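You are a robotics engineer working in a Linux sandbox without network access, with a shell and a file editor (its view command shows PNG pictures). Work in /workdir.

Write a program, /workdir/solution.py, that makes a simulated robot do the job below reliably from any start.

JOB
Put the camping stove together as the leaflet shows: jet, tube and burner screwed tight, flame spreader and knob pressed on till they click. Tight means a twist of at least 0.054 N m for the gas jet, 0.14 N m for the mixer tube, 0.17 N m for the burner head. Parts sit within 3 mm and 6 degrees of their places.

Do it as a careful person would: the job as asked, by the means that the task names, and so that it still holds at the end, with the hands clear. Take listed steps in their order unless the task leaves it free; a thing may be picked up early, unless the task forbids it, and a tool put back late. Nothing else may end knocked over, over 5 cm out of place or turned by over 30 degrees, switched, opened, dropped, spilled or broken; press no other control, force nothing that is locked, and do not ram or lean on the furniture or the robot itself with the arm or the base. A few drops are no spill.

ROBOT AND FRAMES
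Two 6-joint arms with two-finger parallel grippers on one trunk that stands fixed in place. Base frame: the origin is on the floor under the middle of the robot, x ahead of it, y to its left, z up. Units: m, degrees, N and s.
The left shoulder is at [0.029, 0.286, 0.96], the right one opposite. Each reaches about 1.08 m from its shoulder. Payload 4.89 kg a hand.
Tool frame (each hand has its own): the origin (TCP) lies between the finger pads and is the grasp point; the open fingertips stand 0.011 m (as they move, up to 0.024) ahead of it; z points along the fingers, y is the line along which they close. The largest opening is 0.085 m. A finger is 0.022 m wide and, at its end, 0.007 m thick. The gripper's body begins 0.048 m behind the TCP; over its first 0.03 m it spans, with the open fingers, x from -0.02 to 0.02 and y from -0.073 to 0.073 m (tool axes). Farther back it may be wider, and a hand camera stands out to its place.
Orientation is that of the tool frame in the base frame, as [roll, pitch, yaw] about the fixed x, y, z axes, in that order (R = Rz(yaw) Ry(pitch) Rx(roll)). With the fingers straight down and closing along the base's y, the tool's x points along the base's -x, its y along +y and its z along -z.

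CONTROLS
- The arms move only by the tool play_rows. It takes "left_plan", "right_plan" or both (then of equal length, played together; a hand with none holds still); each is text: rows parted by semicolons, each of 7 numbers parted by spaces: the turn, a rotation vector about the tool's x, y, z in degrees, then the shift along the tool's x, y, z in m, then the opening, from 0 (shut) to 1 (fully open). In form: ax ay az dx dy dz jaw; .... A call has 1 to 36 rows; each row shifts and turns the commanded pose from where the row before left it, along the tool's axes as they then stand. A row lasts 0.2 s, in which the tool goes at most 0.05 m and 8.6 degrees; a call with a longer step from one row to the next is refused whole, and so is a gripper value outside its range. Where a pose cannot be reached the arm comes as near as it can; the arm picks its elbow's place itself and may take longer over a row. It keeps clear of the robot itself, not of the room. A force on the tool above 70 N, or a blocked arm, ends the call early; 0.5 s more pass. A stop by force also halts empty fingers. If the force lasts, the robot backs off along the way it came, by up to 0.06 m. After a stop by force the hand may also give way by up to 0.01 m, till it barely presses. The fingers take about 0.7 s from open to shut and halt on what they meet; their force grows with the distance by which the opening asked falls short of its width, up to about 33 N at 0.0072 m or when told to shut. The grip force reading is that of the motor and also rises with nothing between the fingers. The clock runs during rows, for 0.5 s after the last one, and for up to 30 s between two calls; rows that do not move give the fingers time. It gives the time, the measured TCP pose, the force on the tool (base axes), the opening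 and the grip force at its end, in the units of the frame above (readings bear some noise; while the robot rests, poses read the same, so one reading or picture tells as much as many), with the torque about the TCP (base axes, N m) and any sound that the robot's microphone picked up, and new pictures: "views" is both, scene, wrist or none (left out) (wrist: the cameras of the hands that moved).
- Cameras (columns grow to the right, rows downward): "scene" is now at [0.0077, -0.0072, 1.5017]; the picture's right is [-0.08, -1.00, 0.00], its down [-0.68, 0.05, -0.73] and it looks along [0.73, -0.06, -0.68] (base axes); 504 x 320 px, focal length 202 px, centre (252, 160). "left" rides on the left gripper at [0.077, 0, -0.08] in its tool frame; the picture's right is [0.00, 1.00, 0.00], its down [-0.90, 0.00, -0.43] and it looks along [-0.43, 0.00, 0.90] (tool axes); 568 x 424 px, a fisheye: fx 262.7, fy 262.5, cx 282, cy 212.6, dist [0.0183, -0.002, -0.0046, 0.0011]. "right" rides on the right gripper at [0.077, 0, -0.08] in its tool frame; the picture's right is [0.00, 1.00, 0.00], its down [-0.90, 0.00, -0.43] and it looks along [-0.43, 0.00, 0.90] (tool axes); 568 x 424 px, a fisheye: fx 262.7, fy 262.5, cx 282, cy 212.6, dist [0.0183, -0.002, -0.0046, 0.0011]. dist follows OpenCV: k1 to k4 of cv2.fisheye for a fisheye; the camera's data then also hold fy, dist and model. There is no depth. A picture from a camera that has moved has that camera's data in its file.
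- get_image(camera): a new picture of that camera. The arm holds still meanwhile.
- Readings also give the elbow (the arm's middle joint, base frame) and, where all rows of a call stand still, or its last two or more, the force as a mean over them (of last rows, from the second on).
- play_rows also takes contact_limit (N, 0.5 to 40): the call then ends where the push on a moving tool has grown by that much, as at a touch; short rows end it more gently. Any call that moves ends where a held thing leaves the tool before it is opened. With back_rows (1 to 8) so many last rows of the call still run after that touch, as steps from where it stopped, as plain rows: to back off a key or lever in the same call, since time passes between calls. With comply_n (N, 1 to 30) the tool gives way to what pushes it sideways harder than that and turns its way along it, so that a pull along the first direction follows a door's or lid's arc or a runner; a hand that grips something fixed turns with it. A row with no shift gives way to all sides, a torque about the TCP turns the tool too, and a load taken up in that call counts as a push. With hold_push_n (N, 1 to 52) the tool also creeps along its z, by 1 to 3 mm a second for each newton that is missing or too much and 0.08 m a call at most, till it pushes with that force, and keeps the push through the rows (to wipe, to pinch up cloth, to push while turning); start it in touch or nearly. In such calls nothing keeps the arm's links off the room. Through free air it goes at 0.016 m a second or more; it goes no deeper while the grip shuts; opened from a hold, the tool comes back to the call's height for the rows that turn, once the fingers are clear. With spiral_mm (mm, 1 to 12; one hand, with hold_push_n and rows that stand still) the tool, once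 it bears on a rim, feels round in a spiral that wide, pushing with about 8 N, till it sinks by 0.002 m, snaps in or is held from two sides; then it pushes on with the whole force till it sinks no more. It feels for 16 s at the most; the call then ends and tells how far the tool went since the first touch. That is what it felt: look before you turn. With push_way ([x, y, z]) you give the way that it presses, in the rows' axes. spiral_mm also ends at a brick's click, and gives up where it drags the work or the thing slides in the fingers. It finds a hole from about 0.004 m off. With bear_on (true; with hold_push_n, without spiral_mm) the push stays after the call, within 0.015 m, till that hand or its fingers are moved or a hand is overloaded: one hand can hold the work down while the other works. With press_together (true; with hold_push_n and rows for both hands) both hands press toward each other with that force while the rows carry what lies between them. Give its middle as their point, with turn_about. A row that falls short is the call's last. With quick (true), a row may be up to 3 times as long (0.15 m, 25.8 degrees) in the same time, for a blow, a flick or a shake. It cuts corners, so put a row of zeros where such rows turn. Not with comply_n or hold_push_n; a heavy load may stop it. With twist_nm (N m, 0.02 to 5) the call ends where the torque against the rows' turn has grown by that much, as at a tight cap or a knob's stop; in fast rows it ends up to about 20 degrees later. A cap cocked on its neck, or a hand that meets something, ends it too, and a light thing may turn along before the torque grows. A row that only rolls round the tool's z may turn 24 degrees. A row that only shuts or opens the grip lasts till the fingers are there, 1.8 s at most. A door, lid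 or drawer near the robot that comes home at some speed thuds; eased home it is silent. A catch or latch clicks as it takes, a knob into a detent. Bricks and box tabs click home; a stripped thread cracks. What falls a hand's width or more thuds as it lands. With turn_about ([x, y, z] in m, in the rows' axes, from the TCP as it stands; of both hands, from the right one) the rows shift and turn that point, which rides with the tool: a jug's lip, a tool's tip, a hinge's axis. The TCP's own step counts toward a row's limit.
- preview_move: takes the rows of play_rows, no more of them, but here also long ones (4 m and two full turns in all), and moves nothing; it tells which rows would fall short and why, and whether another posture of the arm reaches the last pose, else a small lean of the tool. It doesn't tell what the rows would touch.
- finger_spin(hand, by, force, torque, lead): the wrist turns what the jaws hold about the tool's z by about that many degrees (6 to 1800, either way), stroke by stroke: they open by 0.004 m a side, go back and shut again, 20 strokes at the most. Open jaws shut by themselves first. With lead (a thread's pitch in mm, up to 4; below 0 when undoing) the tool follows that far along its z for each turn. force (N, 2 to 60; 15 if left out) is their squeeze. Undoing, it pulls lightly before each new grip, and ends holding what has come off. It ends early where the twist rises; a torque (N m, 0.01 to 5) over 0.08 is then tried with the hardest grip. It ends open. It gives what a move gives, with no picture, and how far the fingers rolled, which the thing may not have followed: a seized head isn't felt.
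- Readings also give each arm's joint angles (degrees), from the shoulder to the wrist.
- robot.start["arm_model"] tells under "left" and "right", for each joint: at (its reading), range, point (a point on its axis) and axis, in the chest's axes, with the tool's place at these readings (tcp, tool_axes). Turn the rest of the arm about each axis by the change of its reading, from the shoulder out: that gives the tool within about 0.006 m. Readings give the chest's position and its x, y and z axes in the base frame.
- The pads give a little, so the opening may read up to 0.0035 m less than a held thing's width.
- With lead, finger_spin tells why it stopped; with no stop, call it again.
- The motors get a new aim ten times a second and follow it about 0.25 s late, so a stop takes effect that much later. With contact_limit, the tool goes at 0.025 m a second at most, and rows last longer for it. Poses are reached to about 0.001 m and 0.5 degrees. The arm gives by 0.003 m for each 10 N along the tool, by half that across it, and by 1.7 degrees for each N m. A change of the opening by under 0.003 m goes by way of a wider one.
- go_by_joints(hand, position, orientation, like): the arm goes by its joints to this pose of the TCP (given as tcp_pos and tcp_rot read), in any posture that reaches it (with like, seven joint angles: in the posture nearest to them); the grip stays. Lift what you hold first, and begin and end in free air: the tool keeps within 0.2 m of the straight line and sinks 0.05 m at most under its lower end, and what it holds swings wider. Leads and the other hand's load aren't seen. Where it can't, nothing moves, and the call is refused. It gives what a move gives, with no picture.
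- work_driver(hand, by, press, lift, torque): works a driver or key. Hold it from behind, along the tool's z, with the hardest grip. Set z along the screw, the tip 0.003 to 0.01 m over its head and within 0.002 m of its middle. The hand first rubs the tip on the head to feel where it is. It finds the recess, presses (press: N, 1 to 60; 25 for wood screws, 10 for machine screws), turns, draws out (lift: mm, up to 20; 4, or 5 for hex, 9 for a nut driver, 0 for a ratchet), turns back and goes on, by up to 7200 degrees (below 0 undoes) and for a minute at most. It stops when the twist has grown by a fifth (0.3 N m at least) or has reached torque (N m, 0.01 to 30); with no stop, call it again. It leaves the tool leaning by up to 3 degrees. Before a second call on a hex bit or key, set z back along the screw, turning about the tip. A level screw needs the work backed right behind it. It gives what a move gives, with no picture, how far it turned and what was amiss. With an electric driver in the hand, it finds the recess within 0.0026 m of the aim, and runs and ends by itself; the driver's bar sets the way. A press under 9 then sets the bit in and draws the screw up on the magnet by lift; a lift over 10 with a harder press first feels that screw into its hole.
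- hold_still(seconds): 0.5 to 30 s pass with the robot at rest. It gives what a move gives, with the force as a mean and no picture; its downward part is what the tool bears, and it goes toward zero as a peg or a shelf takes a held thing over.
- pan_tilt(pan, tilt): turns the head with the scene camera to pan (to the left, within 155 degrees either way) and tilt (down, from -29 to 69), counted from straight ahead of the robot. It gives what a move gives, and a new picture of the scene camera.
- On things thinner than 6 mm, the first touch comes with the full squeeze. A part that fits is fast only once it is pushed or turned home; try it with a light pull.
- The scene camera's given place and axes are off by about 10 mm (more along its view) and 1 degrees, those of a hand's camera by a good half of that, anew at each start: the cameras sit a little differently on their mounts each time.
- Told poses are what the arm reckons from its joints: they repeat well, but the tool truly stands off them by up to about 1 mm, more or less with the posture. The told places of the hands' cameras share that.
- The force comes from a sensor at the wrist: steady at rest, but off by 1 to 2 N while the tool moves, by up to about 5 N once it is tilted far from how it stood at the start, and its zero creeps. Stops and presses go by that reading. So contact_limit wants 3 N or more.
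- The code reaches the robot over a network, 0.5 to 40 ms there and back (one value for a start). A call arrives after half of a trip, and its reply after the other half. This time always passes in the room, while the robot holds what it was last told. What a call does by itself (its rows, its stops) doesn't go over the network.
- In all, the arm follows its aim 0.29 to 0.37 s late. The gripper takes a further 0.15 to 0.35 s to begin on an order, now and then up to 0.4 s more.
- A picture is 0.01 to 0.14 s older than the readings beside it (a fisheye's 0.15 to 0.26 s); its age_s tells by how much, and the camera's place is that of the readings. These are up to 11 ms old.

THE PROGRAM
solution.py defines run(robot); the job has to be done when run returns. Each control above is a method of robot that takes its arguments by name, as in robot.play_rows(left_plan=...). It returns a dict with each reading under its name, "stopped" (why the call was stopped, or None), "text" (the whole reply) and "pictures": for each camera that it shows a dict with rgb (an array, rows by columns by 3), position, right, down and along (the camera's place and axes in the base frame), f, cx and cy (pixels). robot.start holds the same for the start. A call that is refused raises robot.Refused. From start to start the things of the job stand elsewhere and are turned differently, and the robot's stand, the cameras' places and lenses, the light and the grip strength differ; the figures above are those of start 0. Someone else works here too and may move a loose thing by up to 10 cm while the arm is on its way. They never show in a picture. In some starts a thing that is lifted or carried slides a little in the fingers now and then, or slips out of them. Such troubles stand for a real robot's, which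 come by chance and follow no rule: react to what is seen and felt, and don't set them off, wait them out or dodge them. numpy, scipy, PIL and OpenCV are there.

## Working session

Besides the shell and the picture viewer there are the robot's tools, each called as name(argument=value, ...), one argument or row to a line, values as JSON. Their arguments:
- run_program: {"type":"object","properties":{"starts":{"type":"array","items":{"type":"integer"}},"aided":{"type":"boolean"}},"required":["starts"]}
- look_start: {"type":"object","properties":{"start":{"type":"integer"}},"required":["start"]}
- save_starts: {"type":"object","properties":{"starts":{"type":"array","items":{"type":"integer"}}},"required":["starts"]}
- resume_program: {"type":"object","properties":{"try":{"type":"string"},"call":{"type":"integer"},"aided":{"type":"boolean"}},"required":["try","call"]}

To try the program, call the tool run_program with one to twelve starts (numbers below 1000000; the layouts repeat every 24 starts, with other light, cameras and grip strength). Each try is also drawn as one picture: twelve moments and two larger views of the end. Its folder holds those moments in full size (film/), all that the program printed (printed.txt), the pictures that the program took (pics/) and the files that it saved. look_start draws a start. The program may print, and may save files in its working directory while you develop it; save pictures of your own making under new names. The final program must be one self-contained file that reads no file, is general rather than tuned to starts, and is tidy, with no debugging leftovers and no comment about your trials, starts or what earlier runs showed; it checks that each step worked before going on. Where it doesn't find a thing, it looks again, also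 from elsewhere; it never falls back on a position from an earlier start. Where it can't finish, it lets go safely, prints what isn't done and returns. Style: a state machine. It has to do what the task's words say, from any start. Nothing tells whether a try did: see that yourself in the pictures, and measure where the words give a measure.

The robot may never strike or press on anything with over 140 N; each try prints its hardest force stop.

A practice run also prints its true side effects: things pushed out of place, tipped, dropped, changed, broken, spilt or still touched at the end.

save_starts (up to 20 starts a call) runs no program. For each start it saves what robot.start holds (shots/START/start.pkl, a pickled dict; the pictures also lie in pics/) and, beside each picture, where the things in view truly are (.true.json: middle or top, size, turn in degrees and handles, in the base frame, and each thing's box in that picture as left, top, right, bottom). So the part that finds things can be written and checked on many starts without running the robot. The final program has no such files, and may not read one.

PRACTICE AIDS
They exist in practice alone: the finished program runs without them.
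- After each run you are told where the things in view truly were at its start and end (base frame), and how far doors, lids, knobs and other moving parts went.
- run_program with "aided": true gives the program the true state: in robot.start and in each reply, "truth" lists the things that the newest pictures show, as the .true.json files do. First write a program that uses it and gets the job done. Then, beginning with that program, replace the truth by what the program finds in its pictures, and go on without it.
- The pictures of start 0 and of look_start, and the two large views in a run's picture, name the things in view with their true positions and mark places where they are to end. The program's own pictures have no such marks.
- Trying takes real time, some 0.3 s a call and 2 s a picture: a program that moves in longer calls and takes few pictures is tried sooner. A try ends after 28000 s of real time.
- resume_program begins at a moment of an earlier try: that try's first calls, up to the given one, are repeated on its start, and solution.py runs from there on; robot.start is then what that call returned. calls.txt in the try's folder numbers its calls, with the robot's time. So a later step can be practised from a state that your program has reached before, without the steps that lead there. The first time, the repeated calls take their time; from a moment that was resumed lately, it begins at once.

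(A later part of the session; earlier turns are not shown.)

```bash
cd /workdir/dev; wc -l head.py shapes.py kit.py view.py see.py motion.py plan.py job.py; cat see.py
```

```text
    63 head.py
   193 shapes.py
   143 kit.py
   170 view.py
   511 see.py
   178 motion.py
   357 plan.py
   421 job.py
  2036 total


# ---------------------------------------------------------------- finding things

BENCH_HEIGHT = 0.75
BENCH_X, BENCH_Y = (0.48, 1.2), (-0.6, 0.6)


def bench_grid(cell, z):
    x, y = np.meshgrid(np.arange(*BENCH_X, cell), np.arange(*BENCH_Y, cell), indexing='ij')
    return np.stack([x, y, np.full_like(x, z)], axis=-1)


def view_weights(views, grid):
    """Each view's share in the points of a grid; the nearest views count most."""
    weights = np.float32([view.shows(grid) / np.linalg.norm(grid - view.eye, axis=-1) ** 2 for view in views])
    return weights / (weights.sum(axis=0) + 1e-6)


def warmth_from_above(views, grid):
    return sum(weight * warmth(view.tone(view.project(grid))) for weight, view in zip(view_weights(views, grid), views))


def best_match(image, grid, pattern):
    """Where on the bench a pattern, given as a function of x and y, fits a top view best."""
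    window = np.moveaxis(np.mgrid[-64:65, -64:65], 0, -1) * (grid[1, 0, 0] - grid[0, 0, 0])
    best = -np.inf, None, None
    for yaw in np.arange(-40, 41, 1.5):
        kernel = pattern(*np.moveaxis(window @ spin(yaw)[:2, :2], -1, 0))
        kernel = (kernel > 0) / np.sum(kernel > 0) - (kernel < 0) / np.sum(kernel < 0)
        score = cv2.filter2D(image, -1, np.float32(kernel))
        if score.max() > best[0]:
            best = score.max(), grid[np.unravel_index(score.argmax(), score.shape)], spin(yaw)
    return best


def find_board(views):
    """The kit's board: a grey rectangle with wood all round it."""
    def pattern(x, y):
        outside = np.maximum(np.abs(x) - MAT_HALF[0], np.abs(y) - MAT_HALF[1])
        return outside * (np.abs(outside) < 0.03)

    grid = bench_grid(0.005, BENCH_HEIGHT)
    score, p, R = best_match(warmth_from_above(views, grid), grid, pattern)
    return Thing(MAT, p, R) if score > 0.15 else None


def find_leaflet(views, board):
    """The foot of the leaflet: white paper behind a strip of wood."""
    def pattern(x, y):
        return np.where((x > 0) & (np.abs(y) < 0.21), 1, -1) * (np.abs(x) < 0.014) * (np.abs(y) < 0.24)

    grid = bench_grid(0.004, board.p[2] - BOARD_THICKNESS)
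    paper = ramp(warmth_from_above(views, grid), 0.5, 0.3) * (board.local(grid)[..., 0] > 0.13)
    _, p, R = best_match(paper, grid, pattern)
    return Thing(LEAFLET, p, R)


def calibrate(views, board):
    """Finds where one camera truly sits on its hand; gives the board as that hand sees it."""
    mount, fingers = views[0].mount, Thing(OPEN_FINGERS)
    mat = Thing(MAT, board.p, board.R)
    spots = mat.world(lifted(np.mgrid[-0.11:0.11:0.02, -0.23:0.23:0.02].reshape(2, -1).T, 0))
    greys = np.vstack([view.tone(view.project(spots))[view.shows(spots)] for view in views])
    mount.grey = mount.grey * np.median(greys, axis=0)
    level = [0.002, 0.002, 0.005, 0.002, 0.002, 0.003]
    sights = [(view, mat, False) for view in views] + [(view, fingers, True) for view in views]
    adjust({mount: [0.005] * 6, mat: level}, sights, (4, 3, 2))
    pegs, base = Thing(PEGS, mat.p, mat.R), Thing(BASE, mat.world(np.array([0.005, 0, 0])), mat.R)
    sights += [(view, thing, False) for view in views for thing in (pegs, base)]
    adjust({mount: [0.005] * 6, mat: level, pegs: level, base: level}, sights, (3, 2, 2))
    return mat


def likeness(material, view, tone, grid, board):
    """How much a view's colours at a grid of points look like a material and unlike what lies behind, from 0 to 1."""
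    red, blue = np.log(tone[..., 0] / tone[..., 1]), np.log(tone[..., 2] / tone[..., 1])
    light = np.log(tone.mean(axis=-1))
    if material == 'brass':
        return ramp(-blue - 0.5 * red, 0.35, 0.6) * ramp(red, 0.8, 0.6)
    if material == 'red':
        return ramp(red + 0.3 * blue, 0.3, 0.7)
    if material == 'blue':
        return ramp(blue - red, 0.3, 0.8)
    if material == 'black':
        return ramp(light, -0.55, -1.0) * ramp(np.abs(red - blue), 0.7, 0.4)
    plain = ramp(red - blue, 0.52, 0.3) * ramp(red - blue, -0.15, -0.05)
    rays = grid - view.eye
    behind = view.eye + rays * (board.p[2] - view.eye[2]) / np.minimum(rays[..., 2:], -MM)
    on_mat = np.all(np.abs(board.local(behind)[..., :2]) < MAT_HALF + 2 * MM, axis=-1)
    if material == 'white':
        return plain * np.where(on_mat, ramp(red - blue, 0.03, 0.1), 1) * ramp(light, -0.35, 0.1)
    blur = 2 * MM / np.linalg.norm(grid[1, 0] - grid[0, 0])
    busy = cv2.GaussianBlur(np.abs(light - cv2.GaussianBlur(light, (0, 0), blur)), (0, 0), blur)
    busy = cv2.erode(cv2.dilate(busy, disc(round(blur))), disc(round(2.4 * blur)))
    unlike_mat = np.maximum(ramp(red - blue, 0.03, 0.1), ramp(busy, 0.02, 0.05))
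    return plain * np.where(on_mat, unlike_mat, 1) * ramp(light, -1.2, -0.8)


class Window:
    """A square of cells that faces an eye. Its features: edge direction (two channels) and likeness."""

    def __init__(self, eye, centre, cell, size):
        self.eye, self.centre, self.cell, self.size = eye, centre, cell, size
        self.axes, self.distance = axes_along(unit(centre - eye)), np.linalg.norm(centre - eye)

    def cells(self, points):
        q = (points - self.eye) @ self.axes
        return q[..., :2] / q[..., 2:] * self.distance / self.cell + self.size / 2

    def read(self, view, material, board):
        steps = (np.arange(2 * self.size) + 0.5 - self.size) * self.cell / 2
        grid = self.centre + steps[:, None, None] * self.axes[:, 0] + steps[:, None] * self.axes[:, 1]
        tone = view.tone(view.project(grid))
        edges = grain(tone, self.cell / 2 * view.focal[0] / self.distance)
        features = np.dstack([edges, likeness(material, view, tone, grid, board)]) * view.shows(grid)[..., None]
        return cv2.resize(np.float32(features), (self.size,) * 2, interpolation=cv2.INTER_AREA)

    def draw(self, thing):
        """What `read` should give for a thing, weighted so that their product is a score."""
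        def splat(points, weights=None):
            return np.histogram2d(*self.cells(points).T, 2 * self.size, [(0, self.size)] * 2, weights=weights)[0]

        points, tangents = thing.shape.edges(thing.local(self.eye), self.cell / 2)
        run = self.cells(thing.world(points + tangents * self.cell / 2)) - self.cells(thing.world(points))
        twice = (run @ (1, 1j)) ** 2 / (np.linalg.norm(run, axis=1) + 1e-9)
        edges = np.dstack([splat(thing.world(points), part) for part in (twice.real, twice.imag)])
        edges = cv2.GaussianBlur(edges, (0, 0), 1.3)
        inside = np.float32(splat(thing.skin(round(self.cell / 2, 4))) > 0)
        inside = cv2.morphologyEx(inside, cv2.MORPH_CLOSE, np.ones((3, 3)))
        around = cv2.dilate(inside, disc(6)) - inside
        colour = inside - around * inside.sum() / around.sum()
        features = np.dstack([edges / np.linalg.norm(edges), 0.6 * colour / np.linalg.norm(colour)])
        return cv2.resize(np.float32(features), (self.size,) * 2, interpolation=cv2.INTER_AREA) / 8


CELLS_TO_RIM, PATTERN_SIZE = 11, 28
DIRECTIONS = np.array([spin(turn) @ spin(tilt, 'y') @ UP for tilt in range(0, 181, 9)
                       for turn in np.linspace(0, 360, int(40 * np.sin(np.radians(tilt))) + 1, endpoint=False)])


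@cache
def patterns(part):
    """How a part looks with its axis along each of the DIRECTIONS, in a window's axes."""
    window = Window(-0.2 * UP, np.zeros(3), part.span / CELLS_TO_RIM, PATTERN_SIZE)
    drawn, result = {}, []
    for axis in DIRECTIONS:
        tilt, turn = round(np.degrees(np.arccos(axis[2]))), bearing(axis)
        if tilt not in drawn:
            drawn[tilt] = window.draw(part.posed(np.zeros(3), window.axes @ spin(tilt, 'y') @ UP))
        turning = cv2.getRotationMatrix2D((PATTERN_SIZE / 2 - 0.5,) * 2, turn, 1)
        turned = cv2.warpAffine(drawn[tilt], turning, (PATTERN_SIZE,) * 2)
        result.append((turned @ spin(2 * turn).T).ravel())
    return np.float32(result)


def best_views(views, point, count):
    """The nearest views that show the space round a point."""
    cloud = point + 0.015 * DIRECTIONS[::20]
    return sorted((view for view in views if view.shows(cloud).mean() > 0.6),
                  key=lambda view: np.linalg.norm(view.eye - point) / view.shows(cloud).mean())[:count]


def search(part, views, spot, radius, board):
    """Likely poses of a part near a spot, with its lowest point at that height or up to a board's thickness lower."""
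    cell = part.span / CELLS_TO_RIM
    table, drop = spot[2] - BOARD_THICKNESS, part.drop(DIRECTIONS)
    sideways = np.arange(-radius, radius, cell)
    heights = np.arange(drop.min() - MM, drop.max() + 0.015, max(cell, 0.0015))
    middles = np.stack(np.meshgrid(spot[0] + sideways, spot[1] + sideways, table + heights), axis=-1).reshape(-1, 3)
    total = np.zeros((len(DIRECTIONS), len(middles)), np.float32)
    for view in views:
        shifts = 2 * int((radius + 0.008) / cell) + 1
        window = Window(view.eye, middles.mean(axis=0), cell, PATTERN_SIZE + shifts - 1)
        features = window.read(view, part.material, board)
        patches = np.lib.stride_tricks.sliding_window_view(features, (PATTERN_SIZE, PATTERN_SIZE, 3))
        nearest = np.argmax(DIRECTIONS @ window.axes @ DIRECTIONS.T, axis=1)
        scores = patterns(part)[nearest] @ patches.reshape(shifts ** 2, -1).T
        corners = np.int32(np.round(window.cells(middles) - PATTERN_SIZE / 2))
        total += scores[:, np.clip(corners, 0, shifts - 1) @ (shifts, 1)]
    total *= np.abs(middles[:, 2] - drop[:, None] - table - 0.0065) < 0.0085
    best, found = total.max(axis=1), []
    while len(found) < 6:
        k = best.argmax()
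        found.append((best[k] / len(views), part.posed(middles[total[k].argmax()], DIRECTIONS[k])))
        best[DIRECTIONS @ DIRECTIONS[k] > 0.85] = -1
    return found


def score(thing, views, board):
    """How well the pictures bear out a thing's place."""
    windows = [Window(view.eye, thing.middle, thing.shape.span / CELLS_TO_RIM / 1.5, 42) for view in views]
    return np.mean([np.sum(window.read(view, thing.shape.material, board) * window.draw(thing)) / 1.5
                    for window, view in zip(windows, views)])


def clashes(thing, other):
    """Whether a part can't be there, because another thing is."""
    if other.shape.material == thing.shape.material and JET not in (thing.shape, other.shape):
        if np.linalg.norm(thing.middle - other.middle) < max(thing.shape.radius, other.shape.radius):
            return True
    return other.shape.holds(other.local(thing.skin(2 * MM))).mean() > 0.12


class TopView:
    """The table round the board as some views show it."""

    CELL = 0.002

    def __init__(self, views, board):
        self.views, self.board = views, board
        self.grid = board.p + np.moveaxis(np.mgrid[-0.28:0.24:self.CELL, -0.48:0.48:self.CELL, 0:1:1], 0, -1)[:, :, 0]
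        tones = [view.tone(view.project(self.grid)) for view in views]
        self.layers = list(zip(views, tones, view_weights(views, self.grid)))
        wood = np.uint8(sum(weight * warmth(tone) for _, tone, weight in self.layers) > 0.45)
        wood[np.all(np.abs(board.local(self.grid)[..., :2]) < MAT_HALF + 0.006, axis=-1)] = 1
        pieces = cv2.connectedComponents(cv2.morphologyEx(wood, cv2.MORPH_OPEN, np.ones((7, 7))))[1]
        outline = cv2.convexHull(cv2.findNonZero(np.uint8(pieces == pieces[tuple(self.cells(board.p))])))
        seen_twice = sum(weight > 0 for _, _, weight in self.layers) > 1
        self.table = cv2.fillConvexPoly(np.zeros_like(wood), outline, 1) * seen_twice

    def cells(self, points):
        cells = np.int32((points[..., :2] - self.grid[0, 0, :2]) / self.CELL + 0.5)
        return np.clip(cells, 0, np.subtract(self.grid.shape[:2], 1))

    def candidates(self, part, others):
        """Spots where the colours suggest a part."""
        like = sum(weight * likeness(part.material, view, tone, self.grid, self.board)
                   for view, tone, weight in self.layers)
        taken = np.zeros_like(self.table)
        for other in others:
            taken[tuple(self.cells(other.skin(4 * MM if other.shape is LEAFLET else 2 * MM)).T)] = 1
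        free = self.table * (1 - cv2.dilate(cv2.morphologyEx(taken, cv2.MORPH_CLOSE, np.ones((7, 7))), np.ones((3, 3))))
        inner, outer = (cv2.GaussianBlur(like * free, (0, 0), size * part.radius / self.CELL) for size in (0.7, 1.6))
        peaks, spots = (inner - outer) * free, []
        while len(spots) < 10 and peaks.max() > 0.03:
            spots.append(self.grid[np.unravel_index(peaks.argmax(), peaks.shape)])
            peaks[np.linalg.norm(self.grid - spots[-1], axis=-1) < 0.012 + part.radius] = 0
        return spots


def ground(board, points):
    """The height of the board or the table under points."""
    on_board = np.all(np.abs(board.local(points)[..., :2]) < BOARD_HALF, axis=-1)
    return board.p[2] - BOARD_THICKNESS * ~on_board


def resting(part, spot, tilt=0, way=0):
    axis = spin(way) @ spin(tilt, 'y') @ UP
    return part.posed(spot + part.drop(axis) * UP, axis)


def refine(thing, views, board):
    """Fits a guess to the pictures, freely and as it would rest on level ground; gives the best after its score."""
    part = thing.shape
    fits = [(0, *fitted(thing, views, [0.003] * 3 + [0.15] * 3, (3, 2, 2)))]
    for tilt, bonus in ((0, 0.025), (part.lying, 0.015), (180, 0.005)):
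        if abs(angle_between(thing.axis, UP) - tilt) < 30:
            level = resting(part, np.append(thing.middle[:2], ground(board, thing.middle)), tilt, bearing(thing.axis))
            fits.append((bonus, *fitted(level, views, [0.003, 0.003, 0.0007, FIXED, FIXED, 0.15], (4, 3, 2, 2))))
    return best_of([(score(fit, views, board) + bonus + 0.4 * (share - 0.35), fit) for bonus, fit, share in fits])


def polish(fit, views, board):
    """Tries the neighbours of a tilted part's fit, till none is better."""
    while fit[1] and abs(fit[1].axis[2]) < 0.999:
        value, thing = fit
        starts = [thing.moved(shift=way * 2 * MM) for way in (*thing.R.T, *-thing.R.T)]
        starts += [thing.moved(turn=way * 7, about=thing.middle) for way in (*thing.R.T[:2], *-thing.R.T[:2])]
        fit = best_of([fit] + [refine(start, views, board) for start in starts])
        if fit[0] < value + 0.01:
            break
    return fit


def guesses(part, spots, views, board, others):
    """Fitted places for a part near these (spot, radius) pairs, after their scores."""
    rough = []
    for spot, radius in spots:
        seen = best_views(views, spot, 6)
        if len(seen) > 1:
            found = [(value, thing, seen) for value, thing in search(part, seen, spot, radius, board)]
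            rough += [(value, thing, seen) for value, thing, _ in found
                      if value > 0.75 * found[0][0] and not any(clashes(thing, other) for other in others)]
    least = 0.6 * max([0.2] + [value for value, _, _ in rough])
    rough.sort(key=lambda guess: -guess[0])
    return [refine(thing, seen, board) for value, thing, seen in rough[:16] if value > least]


def laid_flat(thing, spot, way):
    """A fallen support on level ground, with the same face up and its head this way from the spot."""
    R = spin(way) @ spin(90, 'y') @ spin(np.copysign(90, thing.R[2, 1]))
    return Thing(FALLEN_SUPPORT, spot + SUPPORT.width / 2 * UP - R @ SUPPORT.middle, R)


def refine_fallen(thing, views, board):
    """Fits a fallen support to the pictures, as flat on the ground if it nearly is; gives it after its score."""
    free, share = fitted(thing, views, [0.003] * 3 + [0.1] * 3, (4, 3, 3, 2, 2, 2))
    flat = laid_flat(free, np.append(free.middle[:2], ground(board, free.middle)), bearing(free.axis))
    points = free.skin(4 * MM)
    if np.abs(points - flat.skin(4 * MM)).max() < 3 * MM:
        return share + 0.02, fitted(flat, views, [0.003, 0.003, FIXED, FIXED, FIXED, 0.05], (2, 2))[0]
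    return share - 0.2 * np.any(points[:, 2] < ground(board, points) - 4 * MM), free


def fallen_supports(views, board, spot, reach):
    """Places of supports that lie within reach (x, y) of a spot, flat or propped up, after their scores."""
    cell, rise, margin, levels = 2 * MM, 3 * MM, 32, 22
    size = np.int32(2 * np.array(reach) / cell)
    corner = np.append(spot[:2] - reach, board.p[2] - BOARD_THICKNESS + rise / 2)
    cells = np.mgrid[-margin:size[0] + margin, -margin:size[1] + margin, 0:1]
    grid = corner + np.moveaxis(cells, 0, -1)[:, :, 0] * cell
    layers = []     # for each height and each way that an edge may run, how clearly the pictures have one
    for level in (grid + k * rise * UP for k in range(levels)):
        edges = sum(weight[..., None] * grain(view.tone(view.project(level)))
                    for weight, view in zip(view_weights(views, level), views))
        edges = cv2.GaussianBlur(np.float32(edges), (0, 0), 0.9)
        layers.append([np.minimum(edges @ np.float32(heading(2 * way)[:2]), 0.25) for way in range(0, 180, 15)])
    outline = [(p, b - a) for a, b in PLATE.sides for p in along(a, b, 7)]
    rim, runs = (np.insert(np.vstack(rows), 1, 0, axis=1) for rows in zip(*outline))
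    best, which, tried = np.zeros(size), np.zeros(size, int), []
    for yaw, pitch, roll in product(range(0, 360, 5), range(74, 107, 8), (65, 90, 115, 245, 270, 295)):
        R = spin(yaw) @ spin(pitch, 'y') @ spin(roll)
        points = (rim * MM - SUPPORT.middle) @ R.T
        drop = -points[:, 2].min()
        marks = np.column_stack([(points[:, 2] + drop) / rise, bearing(runs @ R.T) / 15, points[:, :2] / cell + margin])
        for lowest in range(9) if drop < MM else (0, 4):
            total = sum(layers[min(lowest + k, levels - 1)][way % 12][i:i + size[0], j:j + size[1]]
                        for k, way, i, j in marks.round().astype(int)) / len(rim)
            better = total > best
            best[better], which[better] = total[better], len(tried)
            tried.append((lowest * rise + drop, R))
    found = []
    while len(found) < 20 and best.max() > 0:
        i, j = np.unravel_index(best.argmax(), size)
        height, R = tried[which[i, j]]
        thing = Thing(FALLEN_SUPPORT, corner + (i * cell, j * cell, height) - R @ SUPPORT.middle, R)
        if seen := best_views(views, thing.middle, 6):
            share, thing = refine_fallen(thing, seen, board)
            found.append((share + 3 * (best.max() - 0.2), thing))
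        best[max(i - 3, 0):i + 4, max(j - 3, 0):j + 4] = 0
    return found


def standing(thing, views):
    """Fits a support to the pictures in a holder or a slot, where it may lean; gives it after its share of edges."""
    starts = [thing.moved(turn=(x, y, 0)) for x, y in product((-2.2, 0, 2.2), repeat=2)]
    fits = [fitted(start, views, [0.5 * MM] * 3 + [0.02, 0.02, 0.04], (8, 5, 3, 2, 2)) for start in starts]
    return best_of([(share, fit) for fit, share in fits])


def in_hand(held, views):
    """Where a part sits between the pads: as it was taken, unless the pictures show that it has slid."""
    down = -UP @ views[-1].hand.R
    starts = [held.moved(way * 3 * MM) for way in (0, down, 2 * down, 3 * down, *np.outer((1, -1), (1, 0, 0)))]
    starts += [held.moved(turn=(0, turn, 0), about=held.middle) for turn in (-20, -10, 10, 20)]
    leeway = [MM, 0.3 * MM, MM, 0.005, 0.08, 0.005]
    if held.shape is SUPPORT:
        leeway = [2 * MM, FIXED, 2 * MM, FIXED, 0.08, FIXED]
        starts += [held.moved((0, 0, slide * MM), (0, turn, 0), about=0)
                   for slide in range(-4, 17, 4) for turn in range(-24, 25, 2)]
    fits = [fitted(start, views, leeway, (3, 2, 2), held=True) for start in starts]
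    share, seen = best_of([(share + 0.08 * (k == 0), thing) for k, (thing, share) in enumerate(fits)])
    if share < 0.2:
        raise Trouble(f'the {held.shape.name} sits askew in the hand')
    slipped = np.linalg.norm(seen.p - held.p) > 2 * MM or angle_between(seen.axis, held.axis) > 4
    return held if held.shape.round and not slipped else seen


class Bench:
    """What is known of the table: the board with its fixtures, the stove so far, and where each step's part lies."""

    SEARCH_ORDER = (COLLAR, KNOB, GUARD, WICK), (DISH, BURNER), (SPREADER, TUBE), (JET,)

    def __init__(self, board, leaflet):
        self.board, self.stove, self.done = board, None, ()
        self.mishaps = []   # poses of the tool at which this step went wrong
        self.refuted = []   # places where this step's part was looked for in vain
        self.fixtures = [leaflet, board.carry(Thing(PEGS)), board.carry(Thing(HOLDERS))]
        self.holders = [board.carry(Thing(SUPPORT, place * MM)) for place in HOLDER_PLACES]
        self.loose = dict(zip(STEPS[-3:], self.holders))

    def things(self, but=None):
        return [*self.fixtures, self.stove, *(thing for step, thing in self.loose.items() if step is not but)]

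    def terrain(self, but=None):
        return Terrain(self.board, self.things(but), self.mishaps)

    def mark_done(self, step):
        self.done += (step,)
        self.stove = self.stove.carry(Thing(stove_shape(self.done)))
        self.loose.pop(step)
        self.mishaps, self.refuted = [], []

    def find_stove(self, views):
        """Looks all over the board for the base: a dark star."""
        def pattern(x, y):
            return np.where(BASE.holds(np.dstack([x, y, np.full_like(x, 6 * MM)])), 1, -1) * (np.hypot(x, y) < 0.09)

        grid = bench_grid(0.002, self.board.p[2] + 0.01)
        light = sum(weight * view.tone(view.project(grid)).mean(axis=-1)
                    for weight, view in zip(view_weights(views, grid), views))
        _, p, R = best_match(ramp(light, 0.9, 0.5) * (ground(self.board, grid) == self.board.p[2]), grid, pattern)
        self.stove = Thing(stove_shape(self.done), np.append(p[:2], self.board.p[2]), R)
        self.refit_stove(best_views(views, self.stove.p + 0.02 * UP, 6), reach=0.016)

    def refit_stove(self, views, reach=0.01):
        near = slid(self.stove.moved((self.board.p - self.stove.p) * UP), views, reach, 9)
        stove, share = fitted(near, views, [0.003, 0.003, 0.0004, FIXED, FIXED, 0.05], (3, 2, 2))
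        if share < 0.19:
            raise Trouble('the stove is not where it was')
        self.stove = stove

    def under(self, thing):
        """The spot at which to search for a thing."""
        return np.append(thing.middle[:2], max(thing.skin(2 * MM)[:, 2].min() + 0.004, self.board.p[2]))

    def refit(self, step, views, doubt):
        """Finds a part's place exactly, in close views; tells whether it is there. With each doubt, less will do."""
        thing = self.loose[step]
        if thing.shape is SUPPORT:
            value, seen = standing(thing, views)
        elif thing.shape is FALLEN_SUPPORT:
            near = [thing] + [guess for _, guess in fallen_supports(views, self.board, thing.middle, (0.016, 0.016))]
            value, seen = best_of([refine_fallen(guess, views, self.board) for guess in near])
        else:
            near = guesses(step.part, [(self.under(thing), 0.012)], views, self.board, self.things(step))
            value, seen = polish(best_of(near), views, self.board)
        if value < max(0.54 - 0.05 * doubt, 0.4) * thing.shape.usual:
            self.refuted.append(thing.middle)
            return False
        either_way_up = step.part in (WICK, COLLAR)
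        self.loose[step] = step.part.posed(seen.middle, -seen.axis) if either_way_up and seen.axis[2] < 0 else seen
        return True

    def still_there(self, thing, view):
        """Whether a last picture bears out a part's place, as far as it shows it."""
        if not thing.shape.round or view.shows(thing.skin(3 * MM)).mean() < 0.5:
            return True
        return score(thing, [view], self.board) > 0.45 * thing.shape.usual

    def is_placed(self, step):
        """Whether a part that was looked for as loose is on its place."""
        thing = self.stove.see(self.loose[step])
        off = min(np.linalg.norm(thing.middle - step.place(height).middle) for height in (step.seat, step.loose))
        tilt = angle_between(thing.axis, np.sign(thing.axis[2]) * UP if step.part in (WICK, COLLAR) else UP)
        if step.part is SUPPORT:
            return tilt < 6 and off < 5 * MM and thing.R[:, 0] @ heading(step.way) < 0
        return tilt < 6 and off < 2.5 * MM

    def is_seated(self, step, place, views, doubt):
        """Whether close views show a part at this place on the stove. With each doubt, less will do."""
        least = max(0.64 - 0.04 * doubt, 0.45) * step.usual
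        if step.part is SUPPORT:
            return standing(place, views)[0] > max(least, standing(place.moved(6 * MM * UP), views)[0])
        covers = [solid.placed(place.see(self.stove)) for solid in self.stove.shape.bulk]
        goal = Thing(Shape(*step.part.solids, covers=covers), place.p, place.R)
        fits = [fitted(goal.moved(rise * MM * UP), views, [0.7 * MM, 0.7 * MM, MM, 0.03, 0.03, 0.02], (3, 2, 2))
                for rise in ((0,) if step.part is JET else (0, 4, 8))]
        seen = best_of([(share + 0.02 * (k == 0), thing) for k, (thing, share) in enumerate(fits)])[1]
        return (np.linalg.norm(seen.p - goal.p) < 2.7 * MM and angle_between(seen.axis, UP) < 5
                and score(Thing(step.part, seen.p, seen.R), views, self.board) > least)

    def spots_on_stove(self, part):
        """Spots for a part that has fallen on the stove or against it."""
        skin, spots = self.stove.skin(4 * MM), []
        for spot in self.stove.world(lifted(np.mgrid[-4:5, -4:5].reshape(2, -1).T * 0.022, 0)):
            near = skin[np.linalg.norm((skin - spot)[:, :2], axis=1) < part.radius + 0.012]
            if len(near):
                spots += [np.append(spot[:2], z) for z in np.arange(spot[2], near[:, 2].max() + 0.013, 0.015)]
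        return spots

    def misgiving(self, thing):
        return 0.08 * sum(np.linalg.norm(thing.middle - place) < 0.01 for place in self.refuted)

    def find_supports(self, views):
        """Looks for the supports that are still loose: in the holders and the slots, and then all over the table."""
        steps, found = STEPS[len(self.done):], []
        for stand in self.holders + [self.stove.carry(step.place(step.seat)) for step in steps]:
            seen = best_views(views, stand.middle, 6)
            value, thing = best_of([standing(thing, seen) for thing in (stand, stand.moved(turn=180 * UP)) if seen])
            if value > 0.19:
                found.append((value + 0.1, thing))
        if len(found) < len(steps) or self.refuted:
            found += fallen_supports(views, self.board, self.board.p, (0.24, 0.44))
        things = []
        for value, thing in sorted(found, key=lambda guess: self.misgiving(guess[1]) - guess[0]):
            apart = all(np.linalg.norm(thing.middle - other.middle) > 0.015 for other in things)
            if value > 0.12 and apart and len(things) < len(steps):
                things.append(thing)
        slot = self.stove.carry(steps[0].place(steps[0].seat))
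        self.loose = dict(zip(steps, sorted(things, key=lambda thing: np.linalg.norm(thing.middle - slot.middle))))

    def find_parts(self, views, strayed):
        """Looks all over the table for the loose round parts; for that of the step `strayed` also on the stove."""
        top, before = TopView(views, self.board), self.loose
        self.loose = {step: thing for step, thing in before.items() if not step.part.round}
        for group in self.SEARCH_ORDER:
            found, others = [], self.things()
            for step in STEPS:
                if step.part in group and step not in self.done:
                    spots = top.candidates(step.part, others) + ([self.under(before[step])] if step in before else [])
                    spots += self.spots_on_stove(step.part) if step is strayed else []
                    bowls = [other for other in others if step.part is JET and other.shape in (DISH, GUARD)]
                    spots = [(spot, 0.012) for spot in spots] + [(self.under(bowl), 0.02) for bowl in bowls]
                    for value, thing in guesses(step.part, spots, views, self.board, others):
                        found.append((value / step.part.usual - self.misgiving(thing), step, thing))
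            for value, step, thing in sorted(found, key=lambda guess: -guess[0]):
                taken = step in self.loose or any(clashes(thing, other) for other in self.things())
                if value > 0.35 and not taken:
                    self.loose[step] = thing
```

```bash
cd /workdir/dev; cat job.py
```

```text
# ---------------------------------------------------------------- the job

STATIONS = ((0.80, 0.27), (0.80, 0.09)), ((0.68, 0.33), (0.68, 0.12)), ((0.87, 0.36), (0.84, 0.16))
STATION_HEIGHT = 0.945
PECKS = [np.zeros(3)] + [radius * MM * heading(way) for radius, count in ((0.9, 4), (1.7, 8), (2.6, 8))
                         for way in (0, 180, 90, 270, 45, 225, 135, 315)[:count]]
MOST_SETBACKS, MOST_MOVES = 7, 12


class Job:
    """The state machine: each state is a method that returns the next one."""

    def __init__(self, robot):
        self.troubles = Trouble, robot.Refused, ValueError, cv2.error
        self.arms = [Arm(robot, 'left'), Arm(robot, 'right')]
        self.arm = self.arms[0]     # the arm at work
        self.bench = None
        self.move = None            # the move under way
        self.held = None            # the part in the hand, in the tool's frame
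        self.touched = False        # whether the part of this step has been in the hand
        self.turned = 0             # how many degrees it has been screwed in
        self.tight = False
        self.setbacks = self.moves = self.sweeps = 0

    def run(self):
        state = self.begin
        while state:
            try:
                state = state()
            except self.troubles as trouble:
                print(f'{state.__name__}: {trouble}')
                self.setbacks += 1
                if state == self.finish:
                    break
                state = self.finish if self.setbacks > MOST_SETBACKS + 1 else self.recover
        undone = [step.part.name for step in STEPS if not self.bench or step not in self.bench.done]
        print('Not done: ' + ', '.join(undone) if undone else 'The stove is put together.')

    @property
    def step(self):
        return STEPS[len(self.bench.done)]

    @property
    def fast(self):
        """Whether this step's part is screwed tight or has clicked."""
        return self.tight or self.step.clicks and any(arm.clicked for arm in self.arms)

    # ---- states

    def begin(self):
        for arm in self.arms:
            arm.move(arm.home)
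        return self.survey

    def survey(self):
        """Looks over the whole table for the stove and the loose parts."""
        views = []
        for arm in self.arms:
            self.take_turn(arm)
            for (x, y), way in zip(STATIONS[self.sweeps % len(STATIONS)], (1, -1)):
                self.go(arm.posed(np.array([x, y * arm.sign - 0.03, STATION_HEIGHT]), -UP, -120 * way), FULL_OPENING)
                views += arm.look_round((-120 * way, 0, 120 * way))
        self.sweeps += 1
        self.bench = self.bench or first_sight(views, self.arms)
        self.bench.find_stove(views)
        close = self.look_at(self.place().middle) if self.touched else []
        if self.step.part.round:
            self.bench.find_parts(views + close, self.step if self.touched else None)
        else:
            self.bench.find_supports(views + close)
        if close and self.is_seated(close):
            self.bench.loose[self.step] = self.place()
        return self.choose

    def choose(self):
        """Takes up the next step and picks the arm that looks at its part."""
        if len(self.bench.done) == len(STEPS):
            return self.finish
        if self.step not in self.bench.loose:
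            raise Trouble(f'the {self.step.part.name} is not to be seen')
        if self.bench.is_placed(self.step):
            return self.check
        self.move = self.plan(self.arms, roughly=True)
        place = self.bench.loose[self.step].p
        nearer = min(self.arms, key=lambda arm: np.linalg.norm(arm.shoulder - place))
        self.take_turn(self.move.arm if self.move else nearer)
        return self.inspect

    def inspect(self):
        """Looks closely at the part and plans its move."""
        self.moves += 1
        if self.moves > MOST_MOVES:
            raise Trouble(f'no headway with the {self.step.part.name}')
        if not self.bench.refit(self.step, self.look_at(self.bench.loose[self.step].middle), self.setbacks):
            raise Trouble(f'the {self.step.part.name} is no longer where it was')
        if self.bench.is_placed(self.step):
            return self.check
        self.move = self.plan(self.arms)
        if not self.move:
            raise Trouble(f'no way to take the {self.step.part.name}')
        if self.move.arm is not self.arm and self.moves > 1:
            self.move = self.plan([self.arm]) or self.move
        if self.move.arm is not self.arm:
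            self.take_turn(self.move.arm)
            return self.inspect
        return self.pick

    def pick(self):
        """Takes the part and lifts it."""
        pick, arm = self.move.pick, self.arm
        self.go(hover(pick.at), pick.opening, rest=3)
        if not self.bench.still_there(pick.thing, arm.look()) and self.moves < MOST_MOVES / 2:
            return self.inspect
        self.forget_fastening()
        self.touched = True
        self.take(pick)
        drift = arm.pose().see(pick.at)
        self.held = pick.at.see(pick.thing).moved(drift.p * (1, 0, 1), turn_of(drift.R) * (0, 1, 0), np.zeros(3))
        arm.move(hover(arm.aim), step=0.008)
        self.check_grip(pick.thing.shape)
        return self.insert if self.move.socket else self.set_down

    def set_down(self):
        """Leaves the part where it can be taken anew."""
        self.put(self.move.put)
        self.bench.loose[self.step] = self.move.put.thing
        return self.choose

    def insert(self):
        """Sets the part on its place on the stove, trying round about where it doesn't go on at once."""
        socket, bench, before = self.move.socket, self.bench, self.bench.stove
        put = self.peck(socket, lambda: self.move.put.shifted(before, bench.stove))
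        self.let_go(put, (socket.rim - socket.loose) * MM)
        bench.loose[self.step] = put.thing
        return self.check if socket is self.step else self.choose

    def check(self):
        """Looks whether the part is on its place, and sees to it that it is fast."""
        step = self.step
        if not self.is_seated(self.look_at(self.place().middle)):
            raise Trouble(f'the {step.part.name} is not on its place')
        if not self.fast and (step.twist or step.clicks):
            return self.screw if step.twist else self.press
        self.bench.mark_done(step)
        self.forget_fastening()
        self.touched, self.setbacks, self.moves = False, 0, 0
        return self.choose

    def screw(self):
        """Runs the part down its thread stroke by stroke, and tightens it."""
        step, bench = self.step, self.bench
        strokes = plan_strokes(bench.stove.carry(step.place(step.seat)), self.arms, bench.terrain(step), self.arm)
        if not strokes:
            raise Trouble(f'no way to turn the {step.part.name}')
        arm, start, stroke = strokes
        start = self.take_over(arm, start)
        centre, left_over = start.thing.p, (step.loose - step.seat) * MM
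        self.go(hover(start.at), start.opening)
        while not self.tight:
            if self.turned > THREAD_TURN + 720 * (1 + self.setbacks):
                raise Trouble(f'the {step.part.name} does not get tight')
            at = start.at.moved(left_over * max(1 - self.turned / THREAD_TURN, 0) * UP)
            self.take(Stop(start.thing, at, start.opening))
            bears = self.stroke(step, centre, stroke)
            self.turned += arm.roll(arm.aim) - arm.roll(at)
            if bears and self.turned < THREAD_TURN / 3:
                raise Trouble(f'the {step.part.name} binds before it is home')
            self.tight = bears
            if not self.tight:
                arm.release(start.opening, 1.5 * MM)
                arm.swing(arm.roll(at) - arm.roll(arm.aim), centre)
        self.let_go(start, 0, pressed=3 * MM)
        return self.check

    def press(self):
        """Takes hold of the part again and pushes it home."""
        step, bench = self.step, self.bench
        thing = bench.stove.carry(step.place(step.loose))
        move = plan_move(thing, [thing], self.arms, bench.terrain(step), self.arm)
        if not move:
            raise Trouble(f'no way to press the {step.part.name}')
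        stop = self.take_over(move.arm, move.pick)
        self.go(hover(stop.at), stop.opening)
        self.take(stop)
        for push in (8, 16, 28):
            self.arm.follow([], rest=6, **self.arm.pushing(push))
            if self.fast:
                break
        self.let_go(stop, 0, pressed=push * 0.3 * MM)
        if not self.fast:
            raise Trouble(f'the {step.part.name} does not click')
        return self.check

    def recover(self):
        """Gets the hand empty and clear, then starts afresh from what is to be seen."""
        arm = self.arm
        arm.aim = arm.pose()
        holding, width = self.held, float(arm.read('width'))
        if self.bench:
            self.bench.mishaps.append(arm.aim)
        if holding and arm.holds(holding.shape) and self.setbacks <= MOST_SETBACKS:
            arm.move(hover(arm.aim, 0.5), step=0.008)
            self.put(self.move.pick)
        elif self.bench:
            self.let_go(Stop(None, arm.aim, min(width + 0.008, FULL_OPENING)), 0.02)
        return self.finish if self.setbacks >= MOST_SETBACKS else self.survey

    def finish(self):
        self.go(self.arm.home, FULL_OPENING)

    # ---- what the states are made of

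    def forget_fastening(self):
        self.turned, self.tight = 0, False
        for arm in self.arms:
            arm.clicked = False

    def take_turn(self, arm):
        """Sends the other arm out of the way."""
        if arm is not self.arm:
            self.go(self.arm.home, FULL_OPENING)
            self.arm = arm

    def take_over(self, arm, stop):
        """Gives an arm the work at a stop on the stove; gives that stop as the arm's own camera sees it."""
        before = self.bench.stove
        if arm is not self.arm:
            self.take_turn(arm)
            self.bench.refit_stove(self.look_at(stop.thing.middle))
        return stop.shifted(before, self.bench.stove)

    def go(self, goal, opening=None, rest=1):
        """Takes the tool to a pose, over all that is in the way."""
        arm = self.arm
        if not self.bench:
            arm.opening = opening
            arm.move(goal, rest=rest)
        elif self.held:
            arm.follow(route(arm, goal, self.bench.terrain(self.step), self.held.shape.width, self.held, 0.022), rest)
            self.check_grip(self.held.shape)
        else:
            poses = route(arm, goal, self.bench.terrain(), max(opening, arm.opening))
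            arm.follow(poses, rest, opening=opening)

    def look_at(self, point):
        """Pictures of a place from three sides."""
        arm = self.arm
        rolls = np.array([-120, 0, 120]) * (1 if arm.roll(arm.aim) < 0 else -1)
        at = viewpoint(arm, point, self.bench.terrain())
        if not at:
            raise Trouble('no way to look there')
        self.go(arm.posed(at.p, at.axis, rolls[0]), FULL_OPENING)
        return arm.look_round(rolls)

    def place(self):
        """Where this step's part should be by now, once it is on the stove."""
        step = self.step
        return self.bench.stove.carry(step.place(step.seat if self.fast else (step.seat + step.loose) / 2))

    def is_seated(self, views):
        self.bench.refit_stove(views)
        return self.bench.is_seated(self.step, self.place(), views, self.setbacks)

    def plan(self, arms, roughly=False):
        """The next move of this step's part: onto the stove, or else to where it can be taken better."""
        bench, step = self.bench, self.step
        if step.part is SUPPORT:
            return (choose_support if roughly else plan_support)(bench, step, arms, self.arm)
        thing, goal, terrain = bench.loose[step], bench.stove.carry(step.place(step.loose)), bench.terrain(step)
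        move = plan_move(thing, [goal], arms, terrain, self.arm)
        if move:
            move.socket = step
        if roughly or move and move.cost < FAIR_COST:
            return move
        return plan_set_down(thing, goal, arms, terrain, self.arm, move.cost if move else np.inf) or move

    def take(self, stop):
        """Lowers the open fingers round a part and shuts them."""
        arm, part = self.arm, stop.thing.shape
        if np.linalg.norm(arm.aim.p - stop.at.p) > HOVER / 2:
            arm.settle(hover(stop.at, 0.8))
            arm.feel(arm.aim.moved(stop.at.p - hover(stop.at, 0.8).p), force=7)
        else:
            arm.settle(stop.at)
        if np.linalg.norm(arm.pose().p - stop.at.p) > 2.5 * MM:
            raise Trouble(f'something is in the way at the {part.name}')
        if part is FALLEN_SUPPORT:
            arm.feel(hover(stop.at, -0.1), force=4)
        arm.grip(max(part.width - part.squeeze, 0))
        self.check_grip(part)

    def check_grip(self, part):
        if not self.arm.holds(part):
            raise Trouble(f'the {part.name} is not in the hand')

    def holding_at(self, put, rise):
        """The tool's pose that has the held part a height over its goal."""
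        part = put.at.carry(self.held)
        turn = np.degrees(np.cross(part.axis, put.thing.axis))
        return put.at.moved(put.thing.p - part.p + rise * UP, turn, part.p)

    def height_over(self, put):
        return self.arm.pose().carry(self.held).p[2] - put.thing.p[2]

    def lower(self, put, rise, offset=0, aimed=np.inf):
        """Lowers the held part onto its goal, and on while it gives but is higher than aimed; gives the push on it."""
        arm = self.arm
        arm.settle(self.holding_at(put, rise).moved(offset), self.held.p)
        idle, height = arm.read('wrist_force'), np.inf
        for force in (5, 8, 8, 8):
            arm.feel(arm.aim.moved(-(self.height_over(put) + 4 * MM) * UP), force)
            self.check_grip(self.held.shape)
            before, height = height, self.height_over(put)
            if height < aimed or height > before - 1.5 * MM:
                break
        return arm.read('wrist_force') - idle

    def put(self, stop):
        """Sets the held part down on the table, or a support in its holder."""
        self.go(self.holding_at(stop, HOVER))
        if stop.thing.shape is SUPPORT:
            self.peck(STEPS[-1], lambda: stop)
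        else:
            self.lower(stop, 0.02)
            if self.height_over(stop) > 0.012:
                raise Trouble(f'something is under the {self.held.shape.name}')
        self.let_go(stop, 0)

    def line_up(self, put, rise):
        """Brings the held part a height over its goal, and looks how it sits in the hand and where the stove is."""
        arm, bench = self.arm, self.bench
        over, views = self.holding_at(put, rise), []
        for at in (other_side(arm, over, self.held, bench.terrain(self.step)), over):
            self.go(at, rest=3)
            views.append(arm.look())
        if self.held.shape is not SUPPORT:
            self.held = in_hand(self.held, views)
        for view in views:
            view.mask(view.hand.carry(self.held))
        if np.linalg.norm((put.thing.p - bench.stove.p)[:2]) < 0.09:
            bench.refit_stove(views)

    def show(self):
        """Has the other hand look how a support sits between the pads; their own camera has it edge on."""
        arm, other = self.arms[::self.arm.sign]
        spot, down = self.bench.board.p + (-0.09, -0.1 * arm.sign, 0.13), np.diag([-1, 1, -1])
        self.go(pose(spot + (0, 0.029 * arm.sign, 0.034), spin(-40 * arm.sign, 'x') @ down))
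        other.move(pose(spot + (0, -0.073 * arm.sign, 0.13), spin(90 * arm.sign) @ down), rest=3)
        view = other.look()
        other.move(other.home)
        view.ride_on(arm.pose(), SUPPORT.width)
        self.held = in_hand(self.held, [view])

    def peck(self, socket, aim):
        """Lowers the held part into the place that `aim` gives.

        Where it sticks, it is tried again the way it was pushed, or else round about.
        """
        rise, depth = (socket.rim - socket.loose + 3) * MM, (socket.stuck - socket.loose) * MM
        offsets, pushed = list(PECKS), False
        for count in range(len(PECKS) + 8):
            if count % 5 == 0:
                if self.held.shape is SUPPORT and (count or self.setbacks):
                    self.show()
                self.line_up(aim(), rise + 9 * MM)
                put, inside = aim(), depth - 3 * MM
                if socket.part in (JET, SUPPORT):
                    rim = self.feel_rim(put, rise + 9 * MM)
                    if rim < depth - 4 * MM:
                        raise Trouble(f'the {self.held.shape.name} sits askew in the hand')
                    rise, inside = max(rise, rim + 3 * MM), rim - depth / 2
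            offset = offset + 0.6 * MM * unit(push * (1, 1, 0)) if pushed else offsets.pop(0)
            push = self.lower(put, rise, offset, inside)
            if self.height_over(put) < inside:
                return put
            pushed = np.hypot(*push[:2]) > 1.2 and count % 5 < 4
            self.rise_to(put, rise)
            if not offsets:
                break
        raise Trouble(f'the {self.held.shape.name} does not go in')

    def feel_rim(self, put, rise):
        """The height at which the held part touches beside its hole, however it may have slid in the fingers."""
        heights = []
        for side in (5 * MM, -5 * MM):
            self.lower(put, rise, side * self.arm.aim.R[:, 1])
            heights.append(self.height_over(put))
            self.rise_to(put, max(rise, heights[-1] + 3 * MM))
        return max(heights)

    def rise_to(self, put, rise):
        self.arm.move(self.arm.aim.moved((rise - self.height_over(put)) * UP), step=0.01, rest=0)

    def let_go(self, stop, clear, pressed=MM):
        """Opens the fingers and draws them up, past a height over the place."""
        arm, held, self.held = self.arm, self.held, None
        arm.release(stop.opening, pressed)
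        if held and held.shape is FALLEN_SUPPORT:
            arm.move(arm.aim.moved(-0.02 * arm.aim.axis), step=0.012, rest=0)
        arm.move(hover(arm.aim, max(1, clear / HOVER + 0.3)), step=0.012)

    def stroke(self, step, centre, degrees):
        """Turns the gripped part: fast till it bears, then bit by bit. Tells whether it is tight."""
        arm = self.arm
        idle, end = arm.twist(centre), arm.roll(arm.aim) + degrees
        while end - arm.roll(arm.aim) > 4:
            if not arm.swing(end - arm.roll(arm.aim), centre, twist_nm=min(step.twist / 2, 0.08), **arm.pushing(4)):
                break
            for count in range(int((end - arm.roll(arm.aim)) / 3)):
                arm.swing(3, centre, rest=2, **arm.pushing(4 + 50 * step.twist))
                if arm.twist(centre) - idle > step.twist:
                    return True
                if count > 7 and arm.twist(centre) - idle < step.twist / 2:
                    break
        return False


def run(robot):
    Job(robot).run()
```

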